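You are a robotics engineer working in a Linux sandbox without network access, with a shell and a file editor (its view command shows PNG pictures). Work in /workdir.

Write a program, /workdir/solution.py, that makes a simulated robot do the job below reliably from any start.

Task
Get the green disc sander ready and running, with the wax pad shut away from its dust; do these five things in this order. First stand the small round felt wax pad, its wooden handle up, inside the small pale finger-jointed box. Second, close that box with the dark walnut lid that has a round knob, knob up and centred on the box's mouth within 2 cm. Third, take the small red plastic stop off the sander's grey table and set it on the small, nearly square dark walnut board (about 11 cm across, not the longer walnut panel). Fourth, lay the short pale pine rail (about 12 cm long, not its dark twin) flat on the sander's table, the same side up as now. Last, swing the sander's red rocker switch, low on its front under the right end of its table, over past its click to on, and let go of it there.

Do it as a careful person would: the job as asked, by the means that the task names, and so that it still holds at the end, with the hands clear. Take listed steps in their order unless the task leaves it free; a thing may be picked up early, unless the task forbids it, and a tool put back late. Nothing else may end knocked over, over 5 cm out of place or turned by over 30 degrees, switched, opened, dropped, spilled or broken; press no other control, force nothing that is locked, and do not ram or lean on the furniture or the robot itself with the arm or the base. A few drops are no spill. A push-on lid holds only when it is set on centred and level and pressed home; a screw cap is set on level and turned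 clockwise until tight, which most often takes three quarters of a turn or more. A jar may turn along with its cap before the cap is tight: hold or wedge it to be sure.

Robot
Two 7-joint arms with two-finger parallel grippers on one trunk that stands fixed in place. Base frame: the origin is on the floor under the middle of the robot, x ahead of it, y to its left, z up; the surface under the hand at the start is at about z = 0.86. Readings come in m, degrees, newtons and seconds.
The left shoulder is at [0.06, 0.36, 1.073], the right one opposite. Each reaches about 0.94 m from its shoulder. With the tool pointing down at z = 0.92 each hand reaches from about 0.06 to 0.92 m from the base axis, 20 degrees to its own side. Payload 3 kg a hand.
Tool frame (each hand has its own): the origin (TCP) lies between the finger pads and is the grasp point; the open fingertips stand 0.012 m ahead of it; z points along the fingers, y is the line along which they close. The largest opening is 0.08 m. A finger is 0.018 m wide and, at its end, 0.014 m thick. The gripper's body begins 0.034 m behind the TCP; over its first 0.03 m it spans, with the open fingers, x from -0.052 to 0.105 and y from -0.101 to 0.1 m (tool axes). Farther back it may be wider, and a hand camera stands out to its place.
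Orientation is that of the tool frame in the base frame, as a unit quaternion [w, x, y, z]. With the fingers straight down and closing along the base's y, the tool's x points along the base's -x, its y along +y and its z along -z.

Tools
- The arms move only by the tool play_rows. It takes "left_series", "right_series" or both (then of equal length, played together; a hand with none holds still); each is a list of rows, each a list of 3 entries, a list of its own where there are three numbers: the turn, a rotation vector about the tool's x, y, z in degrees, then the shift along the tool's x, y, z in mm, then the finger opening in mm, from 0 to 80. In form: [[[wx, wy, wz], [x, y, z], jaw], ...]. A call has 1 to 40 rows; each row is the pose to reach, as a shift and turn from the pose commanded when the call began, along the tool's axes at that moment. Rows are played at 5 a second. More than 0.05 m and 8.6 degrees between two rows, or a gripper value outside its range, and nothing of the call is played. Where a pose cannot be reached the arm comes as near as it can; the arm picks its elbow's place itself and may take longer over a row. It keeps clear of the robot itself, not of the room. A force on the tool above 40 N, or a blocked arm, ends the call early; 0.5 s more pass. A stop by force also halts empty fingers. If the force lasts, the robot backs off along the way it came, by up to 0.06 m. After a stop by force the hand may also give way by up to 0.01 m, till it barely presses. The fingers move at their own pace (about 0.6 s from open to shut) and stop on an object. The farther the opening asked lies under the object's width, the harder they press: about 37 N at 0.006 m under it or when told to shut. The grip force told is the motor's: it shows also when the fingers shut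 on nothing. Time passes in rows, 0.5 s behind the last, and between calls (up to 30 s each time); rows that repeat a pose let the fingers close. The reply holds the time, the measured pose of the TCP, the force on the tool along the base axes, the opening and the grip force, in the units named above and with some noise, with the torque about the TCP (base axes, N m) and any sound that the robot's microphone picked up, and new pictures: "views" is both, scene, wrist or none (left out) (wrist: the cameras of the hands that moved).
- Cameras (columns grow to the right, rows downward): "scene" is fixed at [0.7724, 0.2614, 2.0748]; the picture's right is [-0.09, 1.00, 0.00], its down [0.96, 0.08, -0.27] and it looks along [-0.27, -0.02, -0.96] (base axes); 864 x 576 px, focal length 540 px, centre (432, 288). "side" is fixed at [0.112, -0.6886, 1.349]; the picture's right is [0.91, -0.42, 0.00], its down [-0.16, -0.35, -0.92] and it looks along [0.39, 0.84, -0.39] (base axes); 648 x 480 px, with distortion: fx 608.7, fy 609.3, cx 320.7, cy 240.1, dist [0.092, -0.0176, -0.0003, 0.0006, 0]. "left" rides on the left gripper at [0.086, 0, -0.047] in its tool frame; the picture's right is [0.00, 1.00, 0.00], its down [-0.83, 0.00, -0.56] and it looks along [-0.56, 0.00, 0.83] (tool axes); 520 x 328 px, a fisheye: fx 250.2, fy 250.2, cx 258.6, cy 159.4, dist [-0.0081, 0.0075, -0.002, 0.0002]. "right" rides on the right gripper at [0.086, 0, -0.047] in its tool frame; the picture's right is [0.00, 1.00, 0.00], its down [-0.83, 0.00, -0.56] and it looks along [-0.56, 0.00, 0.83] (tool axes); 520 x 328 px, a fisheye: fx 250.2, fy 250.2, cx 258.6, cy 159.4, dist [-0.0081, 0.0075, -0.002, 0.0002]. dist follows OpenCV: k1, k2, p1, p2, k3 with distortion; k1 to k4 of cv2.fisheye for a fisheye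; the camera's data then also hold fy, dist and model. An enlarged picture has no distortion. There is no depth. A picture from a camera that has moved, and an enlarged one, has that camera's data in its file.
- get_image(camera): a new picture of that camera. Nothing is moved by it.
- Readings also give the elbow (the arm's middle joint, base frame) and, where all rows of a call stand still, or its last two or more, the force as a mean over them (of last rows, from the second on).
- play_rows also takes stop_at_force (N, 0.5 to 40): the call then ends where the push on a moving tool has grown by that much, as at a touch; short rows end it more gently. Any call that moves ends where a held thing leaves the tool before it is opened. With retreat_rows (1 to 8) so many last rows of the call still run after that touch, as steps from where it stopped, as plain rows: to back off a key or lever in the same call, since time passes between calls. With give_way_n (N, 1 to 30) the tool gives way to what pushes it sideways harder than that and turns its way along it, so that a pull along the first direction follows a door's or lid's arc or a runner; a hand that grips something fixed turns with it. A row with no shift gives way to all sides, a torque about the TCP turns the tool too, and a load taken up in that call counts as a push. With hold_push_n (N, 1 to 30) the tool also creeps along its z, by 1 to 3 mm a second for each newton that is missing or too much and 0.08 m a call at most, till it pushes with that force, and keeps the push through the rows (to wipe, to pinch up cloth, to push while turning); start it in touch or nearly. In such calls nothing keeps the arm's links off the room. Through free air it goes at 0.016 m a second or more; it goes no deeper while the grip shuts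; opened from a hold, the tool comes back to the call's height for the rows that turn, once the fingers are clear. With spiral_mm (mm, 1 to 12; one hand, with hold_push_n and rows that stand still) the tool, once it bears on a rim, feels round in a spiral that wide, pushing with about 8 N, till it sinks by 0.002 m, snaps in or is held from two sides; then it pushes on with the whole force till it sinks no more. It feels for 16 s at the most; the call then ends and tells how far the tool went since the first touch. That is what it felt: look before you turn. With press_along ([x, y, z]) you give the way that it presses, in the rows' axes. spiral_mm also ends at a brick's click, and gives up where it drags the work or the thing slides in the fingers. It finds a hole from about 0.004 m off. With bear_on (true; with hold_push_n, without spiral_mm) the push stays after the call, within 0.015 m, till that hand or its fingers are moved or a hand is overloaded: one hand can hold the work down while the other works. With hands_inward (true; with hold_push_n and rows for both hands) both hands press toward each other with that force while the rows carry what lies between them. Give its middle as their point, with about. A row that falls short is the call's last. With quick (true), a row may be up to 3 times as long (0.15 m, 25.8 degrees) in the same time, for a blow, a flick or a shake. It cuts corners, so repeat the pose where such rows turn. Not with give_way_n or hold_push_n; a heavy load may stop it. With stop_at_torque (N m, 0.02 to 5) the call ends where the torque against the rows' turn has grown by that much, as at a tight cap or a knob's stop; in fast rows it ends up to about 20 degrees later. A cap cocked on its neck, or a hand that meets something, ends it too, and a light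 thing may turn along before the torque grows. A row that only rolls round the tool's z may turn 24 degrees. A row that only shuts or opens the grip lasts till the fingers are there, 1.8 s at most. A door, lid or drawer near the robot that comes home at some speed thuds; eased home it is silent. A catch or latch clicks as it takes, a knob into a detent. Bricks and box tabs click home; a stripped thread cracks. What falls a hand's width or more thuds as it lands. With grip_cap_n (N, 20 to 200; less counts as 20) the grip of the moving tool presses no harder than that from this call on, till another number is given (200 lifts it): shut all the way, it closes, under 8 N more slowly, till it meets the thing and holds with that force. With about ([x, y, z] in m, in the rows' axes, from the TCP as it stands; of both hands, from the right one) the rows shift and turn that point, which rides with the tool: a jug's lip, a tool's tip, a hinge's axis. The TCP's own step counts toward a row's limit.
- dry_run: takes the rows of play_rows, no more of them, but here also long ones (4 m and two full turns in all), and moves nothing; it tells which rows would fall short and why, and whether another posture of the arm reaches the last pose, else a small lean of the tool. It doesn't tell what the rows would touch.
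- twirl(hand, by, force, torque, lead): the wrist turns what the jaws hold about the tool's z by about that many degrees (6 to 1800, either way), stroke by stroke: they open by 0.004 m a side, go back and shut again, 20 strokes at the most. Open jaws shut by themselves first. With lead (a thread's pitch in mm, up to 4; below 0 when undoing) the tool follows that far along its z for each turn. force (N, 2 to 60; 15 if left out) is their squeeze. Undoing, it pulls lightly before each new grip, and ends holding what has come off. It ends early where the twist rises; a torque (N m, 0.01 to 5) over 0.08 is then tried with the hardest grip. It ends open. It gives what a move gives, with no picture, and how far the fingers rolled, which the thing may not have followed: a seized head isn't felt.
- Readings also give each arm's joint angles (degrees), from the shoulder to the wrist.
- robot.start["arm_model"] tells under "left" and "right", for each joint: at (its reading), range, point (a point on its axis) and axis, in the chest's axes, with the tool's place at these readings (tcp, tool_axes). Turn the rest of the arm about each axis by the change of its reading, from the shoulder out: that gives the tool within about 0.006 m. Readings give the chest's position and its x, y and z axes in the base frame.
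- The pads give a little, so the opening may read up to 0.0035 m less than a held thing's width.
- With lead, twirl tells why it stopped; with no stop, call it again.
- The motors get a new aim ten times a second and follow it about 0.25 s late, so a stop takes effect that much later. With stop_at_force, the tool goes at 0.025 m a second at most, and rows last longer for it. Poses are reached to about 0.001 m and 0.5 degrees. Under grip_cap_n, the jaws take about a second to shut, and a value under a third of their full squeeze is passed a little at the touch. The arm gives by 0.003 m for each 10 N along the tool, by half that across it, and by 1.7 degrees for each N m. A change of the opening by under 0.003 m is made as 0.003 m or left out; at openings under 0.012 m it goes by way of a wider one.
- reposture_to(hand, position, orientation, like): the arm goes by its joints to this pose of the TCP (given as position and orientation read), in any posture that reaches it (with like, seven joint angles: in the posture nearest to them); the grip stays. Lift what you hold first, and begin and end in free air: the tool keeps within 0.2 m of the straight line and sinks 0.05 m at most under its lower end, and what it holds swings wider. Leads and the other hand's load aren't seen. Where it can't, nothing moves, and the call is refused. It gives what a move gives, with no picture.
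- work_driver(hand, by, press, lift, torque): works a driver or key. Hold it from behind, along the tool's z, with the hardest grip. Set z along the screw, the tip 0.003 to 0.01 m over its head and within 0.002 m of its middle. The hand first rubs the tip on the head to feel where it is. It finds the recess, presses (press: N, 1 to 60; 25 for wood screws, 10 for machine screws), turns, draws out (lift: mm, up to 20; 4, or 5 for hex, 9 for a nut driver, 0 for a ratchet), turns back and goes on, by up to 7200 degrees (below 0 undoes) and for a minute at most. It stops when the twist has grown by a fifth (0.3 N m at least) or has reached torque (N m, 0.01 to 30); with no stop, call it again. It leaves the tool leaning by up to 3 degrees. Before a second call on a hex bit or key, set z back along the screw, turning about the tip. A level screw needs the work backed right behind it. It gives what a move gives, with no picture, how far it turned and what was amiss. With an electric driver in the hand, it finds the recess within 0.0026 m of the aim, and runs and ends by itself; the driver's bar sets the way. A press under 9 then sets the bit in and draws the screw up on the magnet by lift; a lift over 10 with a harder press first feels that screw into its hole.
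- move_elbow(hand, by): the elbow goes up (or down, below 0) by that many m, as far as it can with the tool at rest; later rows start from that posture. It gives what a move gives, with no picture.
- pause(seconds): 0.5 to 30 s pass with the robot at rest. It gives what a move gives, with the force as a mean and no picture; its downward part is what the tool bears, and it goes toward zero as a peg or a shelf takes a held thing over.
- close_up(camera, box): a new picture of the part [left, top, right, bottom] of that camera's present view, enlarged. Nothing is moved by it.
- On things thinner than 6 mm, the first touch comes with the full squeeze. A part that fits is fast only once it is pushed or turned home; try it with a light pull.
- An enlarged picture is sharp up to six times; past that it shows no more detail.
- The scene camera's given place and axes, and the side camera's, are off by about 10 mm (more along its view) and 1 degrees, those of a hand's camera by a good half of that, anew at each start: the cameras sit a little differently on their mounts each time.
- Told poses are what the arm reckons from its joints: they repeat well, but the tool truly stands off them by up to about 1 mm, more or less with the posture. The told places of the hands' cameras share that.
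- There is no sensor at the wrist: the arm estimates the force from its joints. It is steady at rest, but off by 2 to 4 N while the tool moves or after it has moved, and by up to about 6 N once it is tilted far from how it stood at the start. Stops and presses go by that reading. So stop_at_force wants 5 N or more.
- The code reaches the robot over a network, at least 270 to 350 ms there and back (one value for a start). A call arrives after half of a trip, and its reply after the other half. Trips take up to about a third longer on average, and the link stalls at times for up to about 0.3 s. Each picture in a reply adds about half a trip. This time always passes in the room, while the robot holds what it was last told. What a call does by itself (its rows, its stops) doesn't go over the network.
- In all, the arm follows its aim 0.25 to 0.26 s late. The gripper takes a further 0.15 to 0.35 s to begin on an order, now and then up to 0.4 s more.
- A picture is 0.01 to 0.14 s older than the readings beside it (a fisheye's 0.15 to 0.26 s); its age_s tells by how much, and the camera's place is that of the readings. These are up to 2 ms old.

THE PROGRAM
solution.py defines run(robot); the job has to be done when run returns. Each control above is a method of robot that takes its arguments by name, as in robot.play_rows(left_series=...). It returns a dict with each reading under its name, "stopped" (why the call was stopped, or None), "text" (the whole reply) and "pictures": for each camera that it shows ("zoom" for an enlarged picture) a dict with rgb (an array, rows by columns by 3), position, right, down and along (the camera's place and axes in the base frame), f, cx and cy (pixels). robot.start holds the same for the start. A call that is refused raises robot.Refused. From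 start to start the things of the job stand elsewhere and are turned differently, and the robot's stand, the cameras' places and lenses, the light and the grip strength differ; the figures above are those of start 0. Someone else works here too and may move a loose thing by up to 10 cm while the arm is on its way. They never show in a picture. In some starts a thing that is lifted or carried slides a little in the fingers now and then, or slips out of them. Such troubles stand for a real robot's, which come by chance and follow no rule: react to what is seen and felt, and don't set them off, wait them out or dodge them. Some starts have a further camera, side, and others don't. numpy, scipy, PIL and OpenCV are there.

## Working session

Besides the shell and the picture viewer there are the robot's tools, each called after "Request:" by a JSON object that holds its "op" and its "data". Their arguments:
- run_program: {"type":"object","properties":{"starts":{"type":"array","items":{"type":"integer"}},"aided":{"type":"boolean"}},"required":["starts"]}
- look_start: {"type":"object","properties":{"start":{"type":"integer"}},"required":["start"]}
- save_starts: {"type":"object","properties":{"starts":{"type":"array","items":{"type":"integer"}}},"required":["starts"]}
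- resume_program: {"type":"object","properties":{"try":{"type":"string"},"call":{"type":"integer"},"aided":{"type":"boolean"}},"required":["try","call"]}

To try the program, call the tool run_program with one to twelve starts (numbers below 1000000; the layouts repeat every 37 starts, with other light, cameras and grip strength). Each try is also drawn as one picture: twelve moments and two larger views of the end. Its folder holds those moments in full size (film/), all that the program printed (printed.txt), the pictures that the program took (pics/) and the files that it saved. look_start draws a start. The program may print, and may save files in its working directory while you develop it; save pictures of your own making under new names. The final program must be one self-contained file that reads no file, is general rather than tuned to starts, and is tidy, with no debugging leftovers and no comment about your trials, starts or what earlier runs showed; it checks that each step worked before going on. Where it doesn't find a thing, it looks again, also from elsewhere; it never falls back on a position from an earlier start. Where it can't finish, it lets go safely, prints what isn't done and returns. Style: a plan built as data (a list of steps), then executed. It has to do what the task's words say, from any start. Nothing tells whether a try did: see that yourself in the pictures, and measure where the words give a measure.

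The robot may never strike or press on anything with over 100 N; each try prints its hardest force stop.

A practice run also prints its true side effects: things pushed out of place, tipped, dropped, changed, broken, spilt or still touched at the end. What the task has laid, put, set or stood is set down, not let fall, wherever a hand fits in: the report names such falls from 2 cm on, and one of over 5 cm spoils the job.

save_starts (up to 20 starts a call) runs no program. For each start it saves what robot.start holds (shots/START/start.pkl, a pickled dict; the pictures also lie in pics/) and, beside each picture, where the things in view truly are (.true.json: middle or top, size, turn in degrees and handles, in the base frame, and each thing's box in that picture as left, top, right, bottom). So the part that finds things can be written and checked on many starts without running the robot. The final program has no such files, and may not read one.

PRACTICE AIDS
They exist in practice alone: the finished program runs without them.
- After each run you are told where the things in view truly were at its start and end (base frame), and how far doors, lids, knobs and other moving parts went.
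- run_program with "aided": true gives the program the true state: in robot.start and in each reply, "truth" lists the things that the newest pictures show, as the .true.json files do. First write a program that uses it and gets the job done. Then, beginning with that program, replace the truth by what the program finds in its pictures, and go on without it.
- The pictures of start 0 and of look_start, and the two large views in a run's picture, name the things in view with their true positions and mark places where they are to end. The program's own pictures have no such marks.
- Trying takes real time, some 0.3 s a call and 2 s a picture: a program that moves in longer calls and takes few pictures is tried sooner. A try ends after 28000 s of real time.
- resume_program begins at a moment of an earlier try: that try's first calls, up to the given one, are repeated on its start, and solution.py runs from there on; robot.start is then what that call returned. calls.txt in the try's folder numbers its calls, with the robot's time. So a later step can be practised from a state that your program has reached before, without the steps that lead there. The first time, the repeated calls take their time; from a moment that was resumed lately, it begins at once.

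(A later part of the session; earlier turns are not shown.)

```bash
cd /workdir; cat src/c_world.py src/d_see.py
```

```text
# ---------------------------------------------------------------- the things

@dataclass(frozen=True, eq=False)
class Pose:
    at: np.ndarray
    axes: np.ndarray = field(default_factory=lambda: np.eye(3))

    def __matmul__(self, other):
        return Pose(self.place(other.at), self.axes @ other.axes)

    def place(self, points):
        return np.asarray(points) @ self.axes.T + self.at

    def local(self, points):
        return (points - self.at) @ self.axes

    def inverse(self):
        return Pose(-self.at @ self.axes, self.axes.T)

    def shifted(self, by):
        return Pose(self.at + by, self.axes)

    @property
    def yaw(self):
        return np.degrees(np.arctan2(self.axes[1, 0], self.axes[0, 0]))

    @property
    def tilt(self):
        return np.degrees(np.arccos(np.clip(self.axes[2, 2], -1, 1)))


def level(x, y, z, yaw=0.0):
    return Pose(np.array([x, y, z], float), turn("z", yaw))


@dataclass(frozen=True, eq=False)
class Solid:
    """A block, or a cylinder about its own z, with these half sizes."""
    pose: Pose
    half: np.ndarray
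    round: bool = False

    def moved(self, pose):
        return replace(self, pose=pose @ self.pose)

    def distance(self, points):
        x, y, z = np.moveaxis(np.abs(self.pose.local(points)), -1, 0)
        gaps = [np.hypot(x, y) - self.half[0]] if self.round else [x - self.half[0], y - self.half[1]]
        gaps.append(z - self.half[2])
        return np.sqrt(sum(np.maximum(gap, 0) ** 2 for gap in gaps)) + np.minimum(np.maximum.reduce(gaps), 0)

    def skin(self):
        points = skin(block(*[(-h, h) for h in self.half]))
        if self.round:
            flat = points[:, :2]
            flat *= (np.abs(flat).max(1) / (np.linalg.norm(flat, axis=1) + 1e-9))[:, None]
        return self.pose.place(points)


def cuboid(x, y, z):
    ends = np.array([x, y, z]) / 1000
    return Solid(Pose(ends.mean(1)), (ends[:, 1] - ends[:, 0]) / 2)


def upright_drum(radius, z):
    return replace(cuboid((-radius, radius), (-radius, radius), z), round=True)


def level_drum(radius, x, z):
    """A cylinder whose axis runs along x at the height z."""
    return upright_drum(radius, x).moved(Pose(np.array([0, 0, z / 1000]), turn("y", 90)))


# Shapes in mm. The loose things stand on their origin; the sander's origin is the middle of
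# its table, with x pointing at the disc.
SHAPES = {
    "pad": [upright_drum(14, (14, 50)), upright_drum(23, (6, 14)), upright_drum(22, (0, 6))],
    "lid": [cuboid((-75, 75), (-50, 50), (4, 12)), upright_drum(9, (12, 34)),
            cuboid((-63, 63), (-38, 38), (0, 4))],
    "box": [cuboid((-75, 75), (40, 50), (0, 60)), cuboid((-75, 75), (-50, -40), (0, 60)),
            cuboid((65, 75), (-50, 50), (0, 60)), cuboid((-75, -65), (-50, 50), (0, 60)),
            cuboid((-65, 65), (-40, 40), (0, 5))],
    "stop": [cuboid((-16, 16), (-14, 14), (0, 8)), cuboid((-16, 16), (6, 14), (8, 30)),
             cuboid((-16, -8), (-14, 6), (8, 20))],
    "rail": [cuboid((-55, 55), (-22.5, 22.5), (0, 22))],
    "board": [cuboid((-50, 50), (-55, 55), (0, 16))],
    "sander": [cuboid((-48, 48), (-100, 100), (-10, 0)), cuboid((52, 122), (-149, -93), (-110, -30)),
               level_drum(75, (52, 64), 15), level_drum(84, (64, 78), 15), level_drum(53, (78, 235), 15),
               cuboid((8, 200), (-76, 76), (-100, -10)),
               cuboid((-22, 205), (-91, 91), (-110, -100))],
}
SKINS = {name: np.concatenate([solid.skin() for solid in shape]) for name, shape in SHAPES.items()}
MIDDLES = {name: (points.min(0) + points.max(0)) / 2 for name, points in SKINS.items()} | {"sander": np.zeros(3)}
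RADII = {name: min(np.ptp(points, axis=0).max() / 2, 0.1) for name, points in SKINS.items()}
DRAWN_SOLIDS = {"sander": 3, "pad": 2}
SYMMETRY = {"pad": 1, "lid": 180, "box": 180, "stop": 360, "rail": 180, "board": 180, "sander": 360}
TABLE_HEIGHT = 0.11

# The heights on which the things stand at first, in the order in which they are looked for.
FLOORS = dict.fromkeys(("sander", "box", "lid", "board", "rail", "pad"), BENCH) | {"stop": BENCH + TABLE_HEIGHT}

# The things that are carried, and which other directions of theirs may point up after a fall.
FALLEN_UPS = {
    "lid": [],
    "pad": [(-0.97, 0, -0.243)],
    "stop": [(1, 0, 0), (-1, 0, 0), (0, 1, 0), (0, -1, 0), (0, 0.447, -0.894), (-0.32, 0.7, -0.64)],
    "rail": [(0, 1, 0)],
}

# Colours as the mean and the spread of View.tones, and the spots (mm) where the things show them.
COLOURS = {
    "walnut": ((-0.48, 0.08, -0.01), (0.25, 0.07, 0.08)),
    "pine": ((0.1, -0.1, -0.03), (0.28, 0.06, 0.08)),
    "beech": ((-0.12, 0.19, 0.26), (0.3, 0.09, 0.09)),
    "red": ((-1.0, 1.9, -0.5), (0.8, 0.6, 0.35)),
    "green": ((-0.7, -0.95, -0.1), (0.5, 0.3, 0.2)),
    "steel": ((-0.2, -0.21, -0.27), (0.6, 0.12, 0.12)),
}
SPOTS = {
    "pad": {"beech": [(0, 0, 44), (0, 0, 32), (0, 0, 20)]},
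    "lid": {"walnut": list(itertools.product((-55, 55), (-30, 0, 30), (11,))), "beech": [(0, 0, 29)]},
    "box": {"pine": list(itertools.product((-50, 0, 50), (-45, 45), (58,))) + [(-70, 0, 58), (70, 0, 58)]},
    "stop": {"red": [(-10, 9, 14), (8, 10, 22), (-12, -7, 12), (9, -6, 4)]},
    "rail": {"pine": list(itertools.product((-42, 0, 42), (-12, 12), (20,)))},
    "board": {"walnut": list(itertools.product((-35, 35), (-38, 0, 38), (15,)))},
    "sander": {"green": [(87, -121, -35), (130, 0, 50), (170, 0, 50)],
               "steel": list(itertools.product((-35, 30), (-85, 85), (0,)))},
}
BENCH_TOP = Solid(level(0.9, 0, BENCH - 0.05), np.array([0.75, 2.0, 0.05]))


def lying(name, up=UP):
    """A thing that rests on the plane z = 0, over the origin, with this direction of its own up."""
    up = np.array(up) / np.linalg.norm(up)
    axes = Rotation.from_rotvec(np.cross(up, UP) / np.sinc(np.arccos(min(up[2], 1)) / np.pi)).as_matrix()
    return Pose(-np.r_[axes[:2] @ MIDDLES[name], (SKINS[name] @ up).min()], axes)


def foot(name, pose):
    """The height of a thing's lowest point."""
    return pose.place(SKINS[name])[:, 2].min()


def settled(name, pose):
    """Where a thing comes to stand when it is let go of a little askew."""
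    if pose.tilt > 45:
        return pose
    x, y, _ = pose.at
    return level(x, y, foot(name, pose), pose.yaw)


def solids_of(things, but=()):
    return [solid.moved(pose) for name, pose in things.items() if name not in but for solid in SHAPES[name]]


def clearance(points, solids, most=0.05):
    """How far the points keep from the solids, counted up to `most`."""
    low, high = points.min(0), points.max(0)
    middle, radius = (low + high) / 2, np.linalg.norm(high - low) / 2
    for solid in solids:
        if solid.distance(middle) < radius + most:
            most = min(most, solid.distance(points).min())
    return most


# ---------------------------------------------------------------- the things' outlines

def solid_edges(solid, step):
    """Samples of a solid's edges: points, and the normals of the two faces that meet there."""
    axes, samples = np.eye(3), []
    if solid.round:
        around = np.linspace(0, 2 * np.pi, max(20, int(2 * np.pi * solid.half[0] / step)), endpoint=False)
        for angle, end in itertools.product(around, (-1, 1)):
            out = np.array([np.cos(angle), np.sin(angle), 0])
            samples.append(((out + end * UP) * solid.half, out, end * UP))
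    else:
        for along, one, other in itertools.product(range(3), (-1, 1), (-1, 1)):
            a, b = one * axes[along - 1], other * axes[along - 2]
            count = max(2, int(2 * solid.half[along] / step))
            samples += [((a + b + share * axes[along]) * solid.half, a, b)
                        for share in np.linspace(-1, 1, count + 2)[1:-1]]
    points, a, b = np.moveaxis(np.array(samples), 1, 0)
    return solid.pose.place(points), a @ solid.pose.axes.T, b @ solid.pose.axes.T


@functools.cache
def ridges(name):
    """The outward edges of a thing's shape, as solid_edges tells them."""
    shape, kept = SHAPES[name], []
    for solid in shape[:DRAWN_SOLIDS.get(name)]:
        points, a, b = solid_edges(solid, np.ptp(SKINS[name], axis=0).max() ** 0.5 * 0.015)
        probes = points + 0.001 * np.array([a + b, a - b, b - a])
        free = np.all([other.distance(probes) > 0 for other in shape], axis=(0, 1))
        kept.append(np.array([points, a, b])[:, free])
    return np.concatenate(kept, 1)


def in_sight(points, eye, solids):
    """Which points the solids leave visible from the eye."""
    rays = eye - points
    rays /= np.linalg.norm(rays, axis=1, keepdims=True)
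    probes = points + np.geomspace(0.002, 0.2, 22)[:, None, None] * rays
    visible = np.ones(len(points), bool)
    for solid in solids:
        if solid.distance(probes[::3, ::7]).min(initial=1) < 0.06:
            visible &= solid.distance(probes).min(0) > -0.0002
    return visible


def outline(name, pose, eye, others=()):
    """The edges of a thing that show from the eye: points, tangents and whether each is a rim
    against the background rather than a crease between two of its faces."""
    points, a, b = ridges(name)
    points, a, b = pose.place(points), a @ pose.axes.T, b @ pose.axes.T
    facing = np.array([np.sum((eye - points) * normal, 1) > 0 for normal in (a, b)])
    shown = facing.any(0)
    parts = [(points[shown], np.cross(a, b)[shown], ~facing.all(0)[shown])]
    own = [solid.moved(pose) for solid in SHAPES[name]]
    for drum in (solid for solid in own[:DRAWN_SOLIDS.get(name)] if solid.round):
        axis, toward = drum.pose.axes[:, 2], eye - drum.pose.at
        aside = np.cross(axis, toward)
        if np.linalg.norm(aside) > 0.4 * np.linalg.norm(toward):
            spine = drum.pose.at + np.arange(0.002 - drum.half[2], drum.half[2], 0.003)[:, None] * axis
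            for sign in (-1, 1):
                flank = spine + sign * drum.half[0] * aside / np.linalg.norm(aside)
                parts.append((flank, np.tile(axis, (len(spine), 1)), np.ones(len(spine), bool)))
    points, tangents, rims = map(np.concatenate, zip(*parts))
    visible = in_sight(points, eye, [*own, *others])
    return points[visible], tangents[visible], rims[visible]


# ---------------------------------------------------------------- fitting a shape to pictures

SLIDE = np.eye(6)[[0, 1, 5]]
HOVER = np.eye(6)[[0, 1, 2, 5]]
TUMBLE = np.eye(6)
SCATTER = np.vstack([np.zeros(6), qmc.Halton(6, seed=0).random(1600) * 2 - 1])
BIN = 0.5
CONTRAST = {"stop": (0.6, 0.6, 0)}


def nudged(name, pose, twist):
    """The pose after a small twist: a shift, and a turn given as the travel of the thing's ends."""
    middle = pose.place(MIDDLES[name])
    spin = Rotation.from_rotvec(twist[3:] / RADII[name]).as_matrix()
    return Pose(middle + twist[:3] + spin @ (pose.at - middle), spin @ pose.axes)


def edge_evidence(name, pose, view, others, freedom, spread, softness):
    """For each edge sample in view: the side of the thing it is on, the picture's edge strength
    there, that strength in bins across the edge, and the bins per metre of each free motion."""
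    points, tangents, _ = outline(name, pose, view.at, others)
    pixels = view.project(points)
    along = view.project(points + 0.001 * tangents) - pixels
    scale = view.focal[0] / np.linalg.norm(pose.at - view.at)
    length = np.linalg.norm(along, axis=1)
    keep = view.sample(view.usable, points)[1] & (length > 0.0003 * scale) if len(points) else []
    if np.sum(keep) < 8:
        return None
    points, pixels, along = points[keep], pixels[keep], along[keep] / length[keep, None]
    across = along[:, ::-1] * (1, -1)
    reach = int((2.5 * spread * scale + 5) / BIN)
    line = (pixels[:, None] + BIN * np.arange(-reach, reach + 1)[:, None] * across[:, None]).astype(np.float32)
    tones = sum(cv2.remap(view.tones, line + shift * along[:, None].astype(np.float32), None, cv2.INTER_LINEAR,
                          borderMode=cv2.BORDER_REPLICATE) for shift in (-1.5, 0, 1.5)) / 3
    slope = np.linalg.norm(np.gradient(tones, BIN, axis=1) * CONTRAST.get(name, 1), axis=2)
    strength = slope ** 2 / (0.05 ** 2 + ndimage.maximum_filter1d(slope, 11, axis=1) ** 2)
    blurred = ndimage.gaussian_filter1d(strength, max(0.5, softness * spread * scale / BIN), axis=1)
    local = pose.local(points)
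    moves = [np.sum((view.project(nudged(name, pose, 0.001 * twist).place(local)) - pixels) * across, 1)
             for twist in freedom]
    x, y, _ = ((local - MIDDLES[name]) / np.ptp(ridges(name)[0], axis=0)).T
    sides = 2 * (x > y) + (x > -y)
    return sides, strength[:, reach - 1:reach + 2].max(1), blurred, np.array(moves) / (0.001 * BIN)


def fit(name, pose, views, others=(), freedom=SLIDE, spreads=(0.005, 0.002, 0.001)):
    """Moves a shape until its edges lie on those in the pictures.

    Returns the pose, and the share of its outline that the pictures bear out, with extra weight
    on the weakest side."""
    pattern = SCATTER[:400 if len(freedom) <= 3 else None, :len(freedom)]
    softness = 1.1 / len(pattern) ** (1 / len(freedom))
    for spread in spreads:
        evidence = [edge_evidence(name, pose, view, others, freedom, spread, softness) for view in views]
        evidence = [part for part in evidence if part is not None]
        if not evidence:
            return pose, 0.0
        sides, strength = (np.concatenate([part[i] for part in evidence]) for i in (0, 1))
        weakest = np.min((np.bincount(sides, strength) + 6 * strength.mean()) / (np.bincount(sides) + 6))
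        support = 0.6 * strength.mean() + 0.4 * weakest
        middle = np.zeros(len(freedom))
        for scatter in spread * np.geomspace(1.5, 0.15, len(freedom) + 1):
            tries = middle + scatter * pattern
            scores = 0
            for _, _, blurred, moves in evidence:
                count, bins = blurred.shape
                index = np.clip(tries @ moves + bins / 2, 0, bins - 1).astype(int)
                scores += blurred[np.arange(count), index].sum(1)
            middle = tries[np.argmax(scores * (1 - 0.01 * np.sum((tries / spread) ** 2, 1)))]
        pose = nudged(name, pose, middle @ freedom)
    return pose, support


def likeness(tones, colour):
    """How much each of the tones looks like one of the COLOURS."""
    mean, spread = np.float32(COLOURS[colour])
    return np.exp(-0.5 * squared((tones - mean) / spread))


def colour_match(name, pose, views, others=()):
    """How well the pictures show the thing's colours where it would be."""
    matches = []
    for colour, spots in SPOTS[name].items():
        points, values = pose.place(np.array(spots) / 1000), []
        for view in views:
            tones, seen = view.sample(view.tones, points)
            values.extend(likeness(tones[seen & in_sight(points, view.at, others)], colour))
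        if values:
            matches.append(np.mean(values))
    return np.prod(matches) ** (1 / len(matches)) if matches else 0.0


def judged(name, pose, views, others, *how):
    """A fit and its merit, which weighs the edges and the colours."""
    pose, support = fit(name, pose, views, others, *how)
    return support * colour_match(name, pose, views, others) ** 0.3, pose


def shows(view, name, pose, others):
    """The merit of a thing's match at about this pose in one view, and how far off the pose it is."""
    across = null_space((pose.place(MIDDLES[name]) - view.at)[None]).T
    freedom = np.vstack([np.pad(across, ((0, 0), (0, 3))), SLIDE[2]])
    merit, seen = judged(name, pose, [view], others, freedom, (0.004, 0.0015, 0.001))
    return merit, np.linalg.norm(seen.at - pose.at)


# ---------------------------------------------------------------- finding things

LAYER = 0.004


class Relief:
    """What several views agree on, in level layers over a part of the bench."""

    def __init__(self, views, grid):
        self.views, self.grid, self.layers = views, grid, {}

    def layer(self, z, colour=None):
        """The mean likeness to a colour at this height, or else the mean edge there: a complex
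        number with the edge's strength and twice the angle of its normal. It comes flattened."""
        key = round((z - BENCH) / LAYER), colour
        if key not in self.layers:
            total, count = 0, np.full(self.grid.shape, 0.2, np.float32)
            for view in self.views:
                tones, seen = view.flat(view.tones, self.grid, BENCH + key[0] * LAYER, 56)
                if colour:
                    values = likeness(tones, colour)
                else:
                    down, right = (cv2.Sobel(tones, cv2.CV_32F, j, 1 - j, scale=1 / 8) for j in (0, 1))
                    aa, bb, ab = squared(down), squared(right), np.einsum("ijk,ijk->ij", down, right)
                    values = (aa - bb + 2j * ab) / (aa + bb + 0.035 ** 2)
                total, count = total + values * seen, count + seen
            self.layers[key] = (total / count).ravel()
        self.layers[key] = self.layers.pop(key)
        if len(self.layers) * self.layers[key].size > 13e6:
            del self.layers[next(iter(self.layers))]
        return self.layers[key]

    def spotted(self, name, lie, count):
        """The likeliest poses, with their scores, of a thing that lies like this at some place."""
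        best, yaws = np.zeros((2, np.prod(self.grid.shape)))
        points, tangents, _ = outline(name, lie, lie.at + 0.3 * UP)
        flat = np.flatnonzero(np.abs(tangents[:, 2]) < 0.7)
        flat = flat[np.linspace(0, len(flat) - 1, min(70, len(flat))).astype(int)]
        period = SYMMETRY[name] if lie.tilt < 1 else 360
        for yaw in np.arange(0, period, max(5, np.degrees(0.003 / RADII[name]))):
            spin, colours = turn("z", yaw), 1.0
            for colour, spots in SPOTS[name].items():
                spots = lie.place(np.array(spots) / 1000) @ spin.T
                colours *= sum(np.roll(self.layer(z, colour), -offset)
                               for offset, z in zip(self.offsets(spots), spots[:, 2])) / len(spots)
            colours **= 1 / len(SPOTS[name])
            here = np.flatnonzero(colours > max(0.15, 0.4 * colours.max()))
            spun, along = points[flat] @ spin.T, tangents[flat] @ spin.T
            edges = -sum((self.layer(z).take(here + offset, mode="wrap") * complex(x, -y) ** 2).real
                         for offset, z, (x, y, _) in zip(self.offsets(spun), spun[:, 2], along)) / len(flat)
            score = edges * np.sqrt(colours[here])
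            yaws[here] = np.where(score > best[here], yaw, yaws[here])
            best[here] = np.maximum(score, best[here])
        best, yaws = best.reshape(self.grid.shape), yaws.reshape(self.grid.shape)
        peaks = np.argwhere((best > 0) & (best == ndimage.maximum_filter(best, 9)))
        peaks = sorted(map(tuple, peaks), key=lambda cell: -best[cell])[:count]
        return [(best[cell], level(*self.grid.place(cell, 0), yaws[cell]) @ lie) for cell in peaks]

    def offsets(self, points):
        return np.round(points[:, :2] / self.grid.step).astype(int) @ (self.grid.shape[1], 1)

    def standing(self, name, floor, others):
        """The merit and the pose of the best match to a thing that stands at this height."""
        fits = [judged(name, pose, self.views, others)
                for _, pose in self.spotted(name, level(0, 0, floor) @ lying(name), 6)]
        return max(fits, key=first, default=(0.0, None))

    def fallen(self, name, others):
        """The merit and the pose of the best match to a thing that may lie anyhow, on anything."""
        fits = []
        for up in [UP, *FALLEN_UPS[name]]:
            spots = [spot for floor in BENCH + np.r_[0:0.065:0.008, 0.068, TABLE_HEIGHT]
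                     for spot in self.spotted(name, level(0, 0, floor) @ lying(name, up), 2)]
            fits += [judged(name, pose, self.views, others, HOVER)
                     for _, pose in sorted(spots, key=first, reverse=True)[:5]]
        for _, pose in sorted(fits, key=first, reverse=True)[:3]:
            merit, pose = judged(name, pose, self.views, others, TUMBLE, (0.006, 0.004, 0.002, 0.001))
            fits.append((merit - 0.04, pose))
        return max(fits, key=first, default=(0.0, None))


def agreement(views, grid, z):
    """How well the views agree on the fine detail at this height, from about 0 to 1."""
    total = squares = count = 0
    for view in views:
        tones, seen = view.flat(view.tones, grid, z, 58)
        detail = (blur(tones, 0.6) - blur(tones, 2.0)) * np.float32([1, 0.6, 0.6])
        detail *= (seen / np.sqrt(blur(squared(detail), 1.5) + 0.015 ** 2))[..., None]
        total, squares, count = total + detail, squares + squared(detail), count + np.float32(seen)
    return blur(squared(total) - squares, 1.3) / (blur(count * (count - 1), 1.3) + 3)


class Clutter:
    """A rough map of everything on the bench that is no part of the job."""

    def __init__(self):
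        self.grid = Grid(WORKSPACE.low, WORKSPACE.place(WORKSPACE.shape, 0), 0.003)
        self.tops = np.zeros(self.grid.shape)
        self.elbow_room = np.zeros(self.grid.shape)

    def measure(self, views, things):
        heights = np.r_[0:0.07:0.005, 0.07:0.28:0.01]
        layers = np.array([agreement(views, self.grid, BENCH + height) for height in heights])
        layers[0] = 1.25 * layers[0] + 0.03
        tops = np.where(layers.max(0) > 0.3, heights[layers.argmax(0)], 0.03)
        tops[layers[0] > np.maximum(0.13, layers.max(0) - 0.15)] = 0
        for solid in solids_of(things):
            tops[solid.distance(self.grid.points(solid.pose.at[2])) < 0.012] = 0
        tops = ndimage.median_filter(tops, 5)
        self.tops = BENCH + ndimage.maximum_filter(tops, 3)
        self.elbow_room = ndimage.distance_transform_edt(np.pad(tops < 0.004, 1))[1:-1, 1:-1] * self.grid.step

    def cost(self, points):
        """A penalty for points that dip into the clutter; it is bounded, as the map may be wrong."""
        cells = np.round((points[:, :2] - self.grid.low) / self.grid.step).astype(int)
        tops = self.tops[tuple(np.clip(cells, 0, np.array(self.grid.shape) - 1).T)]
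        inside = np.sum((tops > BENCH + 0.004) & (points[:, 2] < tops + 0.005))
        return 6 * inside / (inside + 20)

    def free_spots(self, radius, near, solids, count=3):
        """Bare spots of the bench within easy reach of an arm, those close to a point first."""
        points = self.grid.points(BENCH)[::5, ::5].reshape(-1, 3)
        space = np.min([self.elbow_room[::5, ::5].ravel(), *(solid.distance(points) for solid in solids)], 0)
        costs = (np.linalg.norm(points - near, axis=1) + 3 * np.maximum(np.abs(points[:, 0] - 0.47) - 0.1, 0)
                 + 8 * np.maximum(radius + 0.06 - space, 0))
        costs[space < radius + 0.008] = np.inf
        spots = []
        while len(spots) < count and costs.min() < np.inf:
            spots.append(points[costs.argmin()])
            costs[np.linalg.norm(points - spots[-1], axis=1) < 0.1] = np.inf
        return spots
```

```bash
cd /workdir; cat src/e_plan.py src/f_arm.py
```

```text
# ---------------------------------------------------------------- planning

SIDES = {"left": 1, "right": -1}
CARRY_FLOOR = BENCH + 0.08


def tool(at, yaw=0.0, lean=0.0, roll=0.0):
    """A tool pose, from pointing down; a positive lean points it toward its camera's side."""
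    return Pose(np.array(at, float), turn("ZYX", (yaw, lean, roll)) @ TOOL_DOWN)


def shoulder(side):
    return np.array([0.06, 0.36 * SIDES[side], 1.073])


def unwind(side, twist):
    """The angle among twist's full turns that the wrist's last joint can take."""
    return wrap(twist + 45 * SIDES[side]) - 45 * SIDES[side]


def angles(side, pose):
    yaw, lean, roll = Rotation.from_matrix(pose.axes @ TOOL_DOWN).as_euler("ZYX", degrees=True)
    x, y, _ = pose.at - shoulder(side)
    bearing = np.degrees(np.arctan2(y, x))
    return np.array([bearing + unwind(side, yaw - bearing), lean, roll])


def wrist(side, pose):
    """The wrist's middle, and the direction from there to the tool's axis."""
    z = pose.axes[:, 2]
    knuckle = pose.at - 0.207 * z
    outward = knuckle - shoulder(side)
    outward -= (outward @ z) * z
    outward /= np.linalg.norm(outward)
    return knuckle - 0.088 * outward, outward


def strain(side, pose):
    """How awkward a tool pose is for an arm; infinite where it is out of reach."""
    x, _, z = pose.axes.T
    middle, outward = wrist(side, pose)
    stretch = np.linalg.norm(middle - shoulder(side))
    twist = unwind(side, np.degrees(np.arctan2(np.cross(outward, x) @ z, -outward @ x)))
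    wound = abs(twist + 45 * SIDES[side])
    if not 0.215 < stretch < 0.713 or wound > 152:
        return np.inf
    return (ramp(stretch, 0.685, 0.70) + ramp(stretch, 0.27, 0.24) + ramp(wound, 125, 145)
            + 0.5 * (twist / 180) ** 2)


def forearm(side, pose):
    """The middles of balls of 6 cm radius that stand for the wrist and the forearm."""
    middle, outward = wrist(side, pose)
    z = pose.axes[:, 2]
    back = shoulder(side) - middle
    back /= np.linalg.norm(back)
    bulge = 0.07 * SIDES[side] * np.cross(z, outward)
    return middle + np.array([0.088 * outward + 0.05 * z, 0.088 * outward, 0 * z, bulge,
                              bulge + 0.08 * back, 0.5 * bulge + 0.17 * back + 0.02 * UP])


def ramp(value, free, costly):
    """A penalty that starts at `free`, is 1 at `costly` and grows with the square."""
    return max(0.0, (value - free) / (costly - free)) ** 2


def trace(side, stations, step, degrees=8.0):
    """Poses along straight legs through the stations, the first station left out."""
    poses = []
    for a, b in zip(stations, stations[1:]):
        start, end = angles(side, a), angles(side, b)
        count = max(1, int(np.ceil(max(np.linalg.norm(b.at - a.at) / step,
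                                       np.abs(end - start).sum() / degrees))))
        poses += [tool(a.at + (b.at - a.at) * k / count, *(start + (end - start) * k / count))
                  for k in range(1, count + 1)]
    return poses


@dataclass(frozen=True, eq=False)
class Grip:
    """A way to hold a thing: the tool's pose in the thing's frame, and the thing's width there."""
    tool: Pose
    width: float
    cost: float = 0.0
    spare: float = 0.014

    @property
    def opening(self):
        return self.width + self.spare

    def resembles(self, other):
        alike = np.abs(np.diag(self.tool.axes.T @ other.tool.axes))
        return np.linalg.norm(self.tool.at - other.tool.at) < 0.012 and alike.min() > 0.96


class Room:
    """What a hand has to keep clear of while it handles the thing `name`."""

    def __init__(self, things, clutter, name=None):
        self.solids = solids_of(things, [name]) + [BENCH_TOP]
        self.clutter, self.name = clutter, name

    def gap(self, pose, opening, grip=None):
        """The hand's clearance; fingers and a held thing may come closer to what is under them."""
        low = pose.place(finger_skin(opening))
        gap = min(clearance(pose.place(PALM), self.solids), clearance(low + 0.009 * UP, self.solids))
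        if grip is not None:
            held = (pose @ grip.tool.inverse()).place(SKINS[self.name][::3])
            gap = min(gap, clearance(held + 0.012 * UP, self.solids) + 0.003)
        return gap

    def crowding(self, pose, opening):
        """How awkward it is for the hand to be here; infinite where it would touch."""
        palm = pose.place(PALM)
        lowest = palm[:, 2].min() - BENCH
        gap = self.gap(pose, opening) if lowest > 0.012 else 0
        if gap < 0.004:
            return np.inf
        return (ramp(gap, 0.011, 0.008) + ramp(lowest, 0.04, 0.028)
                + self.clutter.cost(pose.place(hand_skin(opening))))

    def effort(self, side, pose):
        """How awkward it is for an arm to hold its hand here; infinite where it cannot."""
        cost = strain(side, pose)
        if cost == np.inf:
            return cost
        balls = forearm(side, pose)
        gap = clearance(balls, self.solids, 0.12) - 0.06
        return cost + ramp(gap, 0.045, 0.03) + self.clutter.cost(balls - 0.08 * UP) if gap > 0.008 else np.inf

    def passable(self, side, stations, opening, grip, margin, step=0.025):
        return all(self.effort(side, pose) < np.inf and self.gap(pose, opening, grip) > margin
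                   for pose in trace(side, stations, step, 14))

    def way_out(self, side, pose, grip):
        """Stations from a grasp or set-down pose up to where the thing can be carried about."""
        rise = max(CARRY_FLOOR - foot(self.name, pose @ grip.tool.inverse()), 0.045)
        across = np.cross(pose.axes[:, 1], UP)
        ways = []
        for slant, length in ((0, 0), (25, 0.04), (50, 0.03), (50, 0.06), (80, 0.03), (80, 0.05)):
            for sign in (1, -1) if slant else (1,):
                leg = length * (np.cos(np.radians(slant)) * UP + sign * np.sin(np.radians(slant)) * across)
                stations = [pose] + [pose.shifted(leg)] * bool(slant) + [pose.shifted([*leg[:2], rise])]
                poses = trace(side, stations, 0.008)
                if all(strain(side, p) < np.inf for p in poses):
                    gap = min(min(self.gap(p, grip.opening), self.gap(p, grip.width, grip)) for p in poses)
                    ways.append((ramp(gap, 0.011, 0.008) + slant / 50 if gap > 0.004 else np.inf, stations))
            if ways and min(cost for cost, _ in ways) < 0.5 + slant / 50:
                break
        return min(ways, key=first, default=(np.inf, None))

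    def route(self, side, start, end, opening, grip=None):
        """The shortest of some simple ways through free air, or None."""
        def raised(pose, z):
            return pose.shifted((z - pose.at[2]) * UP)

        halfway = (angles(side, start) + angles(side, end)) / 2
        ways = [[start, end]]
        for top in max(start.at[2], end.at[2]) + np.array([0, 0.03, 0.06, 0.1, 0.15, 0.22]):
            ways.append([start, raised(start, top), raised(end, top), end])
            for back, tilted in ((0, 1), (0.07, 1), (0.15, 0), (0.25, 0), (-0.1, 0)):
                via = tool((start.at + end.at) / 2 - (back, 0, 0), halfway[0], *tilted * halfway[1:])
                via = raised(via, top)
                ways += [[start, via, end], [start, raised(start, top), via, end],
                         [start, via, raised(end, top), end]]
        ways.sort(key=lambda way: sum(np.linalg.norm(b.at - a.at) for a, b in zip(way, way[1:])))
        margin = min(0.02, *(self.gap(pose, opening, grip) - 0.002 for pose in (start, end)))
        return next((way for way in ways if self.passable(side, way, opening, grip, margin)), None)


@dataclass(frozen=True, eq=False)
class Transfer:
    """A planned move of a thing; `lift` and `lower` both run from the surface upward."""
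    side: str
    grip: Grip
    goal: Pose
    lift: list
    lower: list
    cost: float


def transfers(room, pose, grips, goals, limit=30.0):
    """Yields ways to move the room's thing from its pose to one of the goals, the best first.

    The search is best-first: each stage adds to a candidate's cost, and dearer checks are made
    only while the candidate is still the cheapest."""
    known = {}

    def once(function, hand, *more):
        key = (function.__name__, *np.round(hand.at, 3), *np.round(hand.axes[:, :2].ravel(), 2), *more)
        if key not in known:
            known[key] = function(hand, *more)
        return known[key]

    def pick(cost, side, grip):
        hand = pose @ grip.tool
        if clearance(grip.tool.place(hand_skin(grip.opening)), SHAPES[room.name]) > 0.001:
            yield grip.cost + room.effort(side, hand) + once(room.crowding, hand, grip.opening), leave, side, grip

    def leave(cost, side, grip):
        more, lift = room.way_out(side, pose @ grip.tool, grip)
        for goal, penalty in goals if more < np.inf else ():
            yield cost + more + penalty, put, side, grip, lift, goal

    def put(cost, side, grip, lift, goal):
        hand = goal @ grip.tool
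        more = room.effort(side, hand)
        if more < np.inf and abs(hand.axes[2, 1]) < 0.3:
            more += ((angles(side, hand)[0] - angles(side, lift[0])[0]) / 180) ** 2
            yield cost + more + once(room.crowding, hand, grip.opening), arrive, side, grip, lift, goal

    def arrive(cost, side, grip, lift, goal):
        more, lower = room.way_out(side, goal @ grip.tool, grip)
        yield cost + more, None, side, grip, goal, lift, lower

    order = itertools.count()
    queue = [(grip.cost + strain(side, pose @ grip.tool), next(order), pick, side, grip)
             for grip in grips for side in SIDES]
    heapq.heapify(queue)
    while queue and queue[0][0] < limit:
        cost, _, stage, *rest = heapq.heappop(queue)
        if stage is None:
            yield Transfer(*rest, cost)
        else:
            for cost, *rest in stage(cost, *rest):
                heapq.heappush(queue, (cost, next(order), *rest))


@dataclass(frozen=True, eq=False)
class Hold:
    """A point of a thing to close on, the direction to close along and the thing's width there."""
    point: tuple
    closing: np.ndarray
    width: float
    cost: float = 0.0
    spare: float = 0.014
    most_lean: int = 50


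def grips(name, pose, holds):
    """Grips on the holds at several leans, raised where the fingertips would meet the surface."""
    floor = foot(name, pose)
    for hold, flip in itertools.product(holds, (1, -1)):
        x, y, z = flip * pose.axes @ hold.closing
        for lean in range(-hold.most_lean, hold.most_lean + 1, 10) if abs(z) < 0.3 else ():
            axes = turn("ZXY", (*np.degrees([np.arctan2(-x, y), np.arcsin(z)]), lean)) @ TOOL_DOWN
            hand = Pose(pose.place(hold.point), axes)
            lowest = hand.place(finger_skin(hold.width + hold.spare))[:, 2].min()
            hand = hand.shifted(max(0, floor + 0.0025 - lowest) * UP)
            yield Grip(pose.inverse() @ hand, hold.width, hold.cost + (lean / 30) ** 2, hold.spare)


def heading(degrees):
    return turn("z", degrees)[:, 0]


def pad_holds(pose):
    if pose.tilt < 45:
        return [Hold((0, 0, z), heading(yaw - pose.yaw), 0.028, cost)
                for yaw in range(0, 180, 15) for z, cost in ((0.039, 0), (0.045, 1.5))]
    across = np.cross(UP, pose.axes[2])
    across /= np.linalg.norm(across)
    upward = np.cross(across, UP)
    return [*(Hold(z * UP + high * upward, across, 0.028, high / 0.003, spare=0.01)
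              for z in (0.032, 0.04) for high in (0, 0.005, 0.009)),
            *(Hold(0.025 * UP + high * upward, UP, 0.05, 3, spare=0.01, most_lean=20) for high in (0.006, 0.012)),
            Hold(0.007 * UP + 0.027 * upward, UP, 0.014, 4, spare=0.01, most_lean=20)]


def lid_holds(pose):
    """Closing along the lid's length leaves the camera a view of the box beside the lid."""
    return [Hold((0, 0, 0.029), heading(yaw), 0.018, abs(yaw) / 60, spare=0.02, most_lean=30)
            for yaw in range(-90, 90, 15)]


def stop_holds(pose):
    """Across the stop's sides, as low as may be; askew too, but rather not on its one low corner."""
    sizes, up = np.ptp(SKINS["stop"], axis=0), pose.axes[2]
    middles = np.array([(0, 0.004, 0.011), (-0.005, 0, 0.011), (0, 0.006, 0.015)])
    holds = []
    for axis, middle in zip(np.eye(3), middles):
        for askew in range(-40, 41, 10) if abs(axis @ up) < 0.3 else ():
            closing = Rotation.from_rotvec(np.radians(askew) * up).apply(axis)
            holds.append(Hold((MIDDLES["stop"] if askew else middle) - 0.015 * up, closing, sizes @ np.abs(closing),
                              abs(askew) / 4 + 3 * (closing[0] * closing[1] < -0.2), spare=0.011))
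    return holds


def rail_holds(pose):
    return [Hold(MIDDLES["rail"] + (along, 0, 0) + 0.005 * pose.axes[2], closing, width, (along / 0.03) ** 2)
            for along in np.arange(-0.04, 0.041, 0.01) for closing, width in ((heading(90), 0.045), (UP, 0.022))]


def in_box(things):
    box = things["box"]
    return [(box @ level(along, 0, 0.005, yaw), abs(along) / 0.02)
            for along in (0, -0.02, 0.02) for yaw in range(0, 360, 15)]


def on_box(things):
    return [(things["box"] @ level(0, 0, 0.056, yaw), 0) for yaw in (0, 180)]


def on_board(things):
    board = things["board"]
    x, y, _ = shoulder("left") - board.at
    inward = board.local(board.at + [x, y, 0]) / np.hypot(x, y)
    return [(board @ level(*(near * inward[:2]), 0.016, yaw), (near / 0.015) ** 2)
            for near in (0, 0.012, 0.024) for yaw in range(0, 360, 15)]


def on_table(things):
    """Places where the rail lies wholly on the sander's table, clear of the disc.

    The palm has to pass the disc's guard, so the useful ones are toward the table's ends."""
    goals = []
    for side, askew, inset, end in itertools.product((1, -1), (0, 7, 14, 21), (0.004, 0.01), (90, -90)):
        cos, sin = np.cos(np.radians(askew)), np.sin(np.radians(askew))
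        x = -0.048 + 0.004 + 0.0225 * cos + 0.055 * sin
        y = 0.1 - inset - 0.055 * cos - 0.0225 * sin
        goals.append((things["sander"] @ level(x, side * y, 0, end + side * askew),
                      (askew / 25) ** 2 + 0.3 * (inset < 0.005)))
    return goals


def on_bare_bench(room, pose):
    radius = np.linalg.norm(SKINS[room.name][:, :2], axis=1).max() + 0.01
    spots = room.clutter.free_spots(radius, pose.at, room.solids[:-1])
    return [(level(*spot, yaw), rank / 2) for rank, spot in enumerate(spots) for yaw in range(0, 360, 20)]


def nearly_upright(name, pose):
    """Ways to let go of a thing, with their costs, after which it stands upright."""
    sideways = pose.axes[2] * (1, 1, 0) / np.hypot(*pose.axes[2, :2] + 1e-9)
    return [(lying(name, UP + np.tan(np.radians(tilt)) * sideways), (tilt / 15) ** 2)
            for tilt in ((0, 14, 28) if pose.tilt > 45 else (0,))]


def pad_in_box(things):
    pad = things["box"].inverse() @ things["pad"]
    return pad.tilt < 10 and all(np.abs(pad.at - (0, 0, 0.005)) < (0.05, 0.025, 0.007))


def lid_on_box(things):
    lid = things["box"].inverse() @ things["lid"]
    return lid.tilt < 6 and abs(wrap(lid.yaw, 180)) < 8 and np.linalg.norm(lid.at - (0, 0, 0.056)) < 0.01


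def stop_on_board(things):
    stop = things["board"].inverse() @ things["stop"]
    x, y, _ = stop.place(MIDDLES["stop"])
    return abs(x) < 0.036 and abs(y) < 0.041 and abs(foot("stop", stop) - 0.016) < 0.006


def rail_on_table(things):
    rail = things["sander"].inverse() @ things["rail"]
    return rail.tilt < 6 and all(np.abs(rail.at) < (0.03, 0.06, 0.006))


ROCKER = np.array([0.038, -0.121, -0.046])
ROCKER_TRAVEL = 0.006


def rocker_red(view, sander):
    """How much red shows from above where the rocker's green half sticks out while it is off."""
    spots = sander.place(ROCKER + skin(block((-0.002, 0.008), (-0.012, 0.012), (-0.016, 0.002)), 0.002))
    return np.mean(view.sample(view.tones, spots)[0][:, 1] > 0.6)


def fingertip(axes, opening, ahead):
    """The foremost spot of the lowest fingertip, from the TCP."""
    lowest = -np.sign(axes[2, 1])
    corners = block((-0.009, 0.009), lowest * (opening / 2 + np.array([0.014, 0 if opening else -0.014])),
                    (0.01, 0.01)).reshape(-1, 3) @ axes.T
    weight = np.exp(corners @ ahead / 0.004)
    spot = weight @ corners / weight.sum()
    return spot + ahead * ((corners @ ahead).max() - spot @ ahead)


def presses(room, sander):
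    """Yields ways to push the rocker's upper half in with a fingertip, the best first.

    Each is a side, an opening and the stations from free air to the first touch."""
    ahead = sander.axes[:, 0]

    def touch(attitude, opening, flip):
        pitch, lean, spin, aside = attitude
        axes = sander.axes @ turn("xy", (lean, -pitch)) @ turn("z", spin + flip) @ TOOL_DOWN
        return Pose(sander.place(ROCKER + (0, aside / 5000, 0)) - fingertip(axes, opening, ahead), axes)

    def cost(attitude, side, opening, flip):
        touching = touch(attitude, opening, flip)
        near, deepest = touching.shifted(-0.007 * ahead), touching.shifted(ROCKER_TRAVEL * ahead)
        effort = room.effort(side, deepest)
        if effort == np.inf or clearance(deepest.place(PALM[::7]), room.solids) < -0.002:
            return 1000
        hand = deepest.place(hand_skin(opening))
        tip = np.linalg.norm(hand - sander.place(ROCKER), axis=1) < 0.04
        gap = min(clearance(near.place(PALM), room.solids), clearance(hand[~tip], room.solids),
                  clearance(hand[tip], room.solids) + 0.008)
        return (0.3 * effort + ramp(gap, 0.014, 0.011) + ramp(attitude[0], 12, 5) + (attitude[3] / 30) ** 2
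                + room.clutter.cost(near.place(PALM)) + 2 * (opening > 0))

    attitudes = list(itertools.product(range(10, 61, 15), range(5, 36, 10), (-20, 0, 20), (-20,)))
    options = []
    for hand in itertools.product(SIDES, (SHUT, OPEN), (90, -90)):
        start = np.array(min(attitudes, key=lambda attitude: cost(attitude, *hand)), float)
        if cost(start, *hand) < 1000:
            simplex = start + np.vstack([np.zeros(4), np.diag([6, 5, 8, 10])])
            best = minimize(cost, start, hand, "Nelder-Mead", options={"initial_simplex": simplex, "maxfev": 70})
            options.append((best.fun, *hand[:2], touch(best.x, *hand[1:])))
    for _, side, opening, touching in sorted(options, key=first):
        near = touching.shifted(-0.007 * ahead)
        for away in (UP, (UP - touching.axes[:, 2]) / 2, -touching.axes[:, 2]):
            stations = [near.shifted(0.11 * away), near]
            if room.passable(side, stations, opening, None, 0.75 * min(room.gap(near, opening), 0.008), 0.008):
                yield side, opening, stations + [touching]
                break


def sighting(eye, yaw, lean):
    """The tool pose that puts the hand's camera at this point."""
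    hand = tool((0, 0, 0), yaw, lean)
    return hand.shifted(eye - hand.place(CAMERA))


def viewpoints(room, side, target):
    """Tool poses from which the hand's camera sees a place from several sides."""
    poses = []
    for x, y, z in ((-0.18, 0, 0.22), (-0.1, -0.13, 0.27), (0.02, -0.08, 0.27), (-0.04, 0, 0.3),
                    (0.02, 0.08, 0.27), (-0.1, 0.13, 0.27)):
        eye, options = target + (x, y, z), []
        for yaw, lean in itertools.product(range(-150, 151, 30), (-15, 0, 15, 30)):
            hand = sighting(eye, yaw, lean)
            aside = np.degrees(np.arccos(hand.axes @ CAMERA_AXIS @ (target - eye) / np.linalg.norm((x, y, z))))
            if aside < 30 and room.gap(hand, OPEN) > 0.03:
                options.append((room.effort(side, hand) + (aside / 15) ** 2 + (yaw / 90) ** 2, hand))
        cost, hand = min(options, key=first, default=(np.inf, None))
        if cost < 8:
            poses.append(hand)
    return poses

# ---------------------------------------------------------------- the arms

class Setback(Exception):
    """Something didn't go as planned; the step may be tried again."""


EASY_POSTURE = {"left": [-3, -25, -21, 112, -9, 92, -23], "right": [-6, -25, -19, 112, -8, 92, -24]}


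class Arm:
    """One arm of the robot. Both arms share the dict of the latest readings."""

    def __init__(self, robot, readings, side):
        self.robot, self.readings, self.side = robot, readings, side
        self.rest = tool((0.42, 0.58 * SIDES[side], 1.28))
        self.jaw = OPEN

    def call(self, control, **arguments):
        reply = getattr(self.robot, control)(**arguments)
        self.readings.update(reply)
        return reply

    @property
    def pose(self):
        w, x, y, z = self.readings[f"{self.side}_orientation"]
        return Pose(np.array(self.readings[f"{self.side}_position"], float),
                    Rotation.from_quat([x, y, z, w]).as_matrix())

    @property
    def width(self):
        return self.readings[f"{self.side}_width"]

    def play(self, poses, **options):
        """Plays one row for each pose; returns why the arm stopped early, or None."""
        back = self.pose.inverse()
        rows = [[Rotation.from_matrix(step.axes).as_rotvec(degrees=True).tolist(), (1000 * step.at).tolist(),
                 float(1000 * min(self.jaw, OPEN))] for step in (back @ pose for pose in poses)]
        return self.call("play_rows", **{f"{self.side}_series": rows}, **options)["stopped"]

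    def follow(self, stations, step=0.03, force=None):
        """Moves through the stations; returns why the arm stopped early, or None."""
        poses = []
        for leg in zip([self.pose, *stations], stations):
            poses += trace(self.side, leg, step, 7) + [leg[1]]
        guard = {} if force is None else {"stop_at_force": force}
        for begin in range(0, len(poses), 22):
            if stopped := self.play(poses[begin:begin + 22], **guard):
                return stopped
        return None

    def go(self, stations, step=0.03, force=None):
        """Moves through the stations, and insists on arriving."""
        if stopped := self.follow(stations, step, force):
            raise Setback(f"the {self.side} arm {stopped.split(';')[0]}")
        miss = stations[-1].inverse() @ self.pose
        if np.linalg.norm(miss.at) > 0.006 or Rotation.from_matrix(miss.axes).magnitude() > 0.06:
            raise Setback(f"the {self.side} arm fell short")

    def set_jaw(self, opening):
        self.jaw = opening
        self.play([self.pose] * 3)

    def holds(self, grip):
        return self.jaw == SHUT and 0.6 * grip.width < self.width < grip.width + 0.004

    def heard(self, sound):
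        return any(line.startswith("heard") and sound in line for line in self.readings["text"].splitlines())

    def set_down(self, grip, way_up, plugs_in=False):
        """Lowers the held thing, against the way up, until the surface bears it."""
        end, leg = way_up[0], way_up[1].at - way_up[0].at
        touched = (self.follow([*way_up[-2:0:-1], end.shifted(0.012 * leg / np.linalg.norm(leg))], 0.01, 12)
                   or self.follow([end, end.shifted(-0.008 * UP)], 0.002, 6))
        if touched and plugs_in and self.holds(grip) and 0.002 < (self.pose.at - end.at)[2] < 0.012:
            self.play([self.pose] * 3, hold_push_n=8, spiral_mm=4, press_along=(-UP @ self.pose.axes).tolist())
        if not self.holds(grip):
            raise Setback("the thing slipped out of the fingers")
        if not touched or (self.pose.at - end.at)[2] > 0.018:
            raise Setback("the surface isn't at the expected height")

    def withdraw(self, way_up):
        """Rejoins a way up from wherever on it the hand is."""
        if ahead := [station for station in way_up[1:] if station.at[2] > self.pose.at[2] - 0.002]:
            self.go(ahead, 0.01)

    def let_go(self, grip, way_up):
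        self.set_jaw(grip.opening)
        self.withdraw(way_up or [self.pose, self.pose.shifted(0.05 * UP)])

    def ease_posture(self):
        """At the rest pose, undoes whatever drift the elbow has gathered."""
        posture = EASY_POSTURE[self.side]
        if np.abs(np.subtract(self.readings[f"{self.side}_joint angles"], posture)).max() > 30:
            with contextlib.suppress(self.robot.Refused):
                self.call("reposture_to", hand=self.side, position=self.rest.at.tolist(),
                          orientation=[0, 0, 1, 0], like=posture)
```

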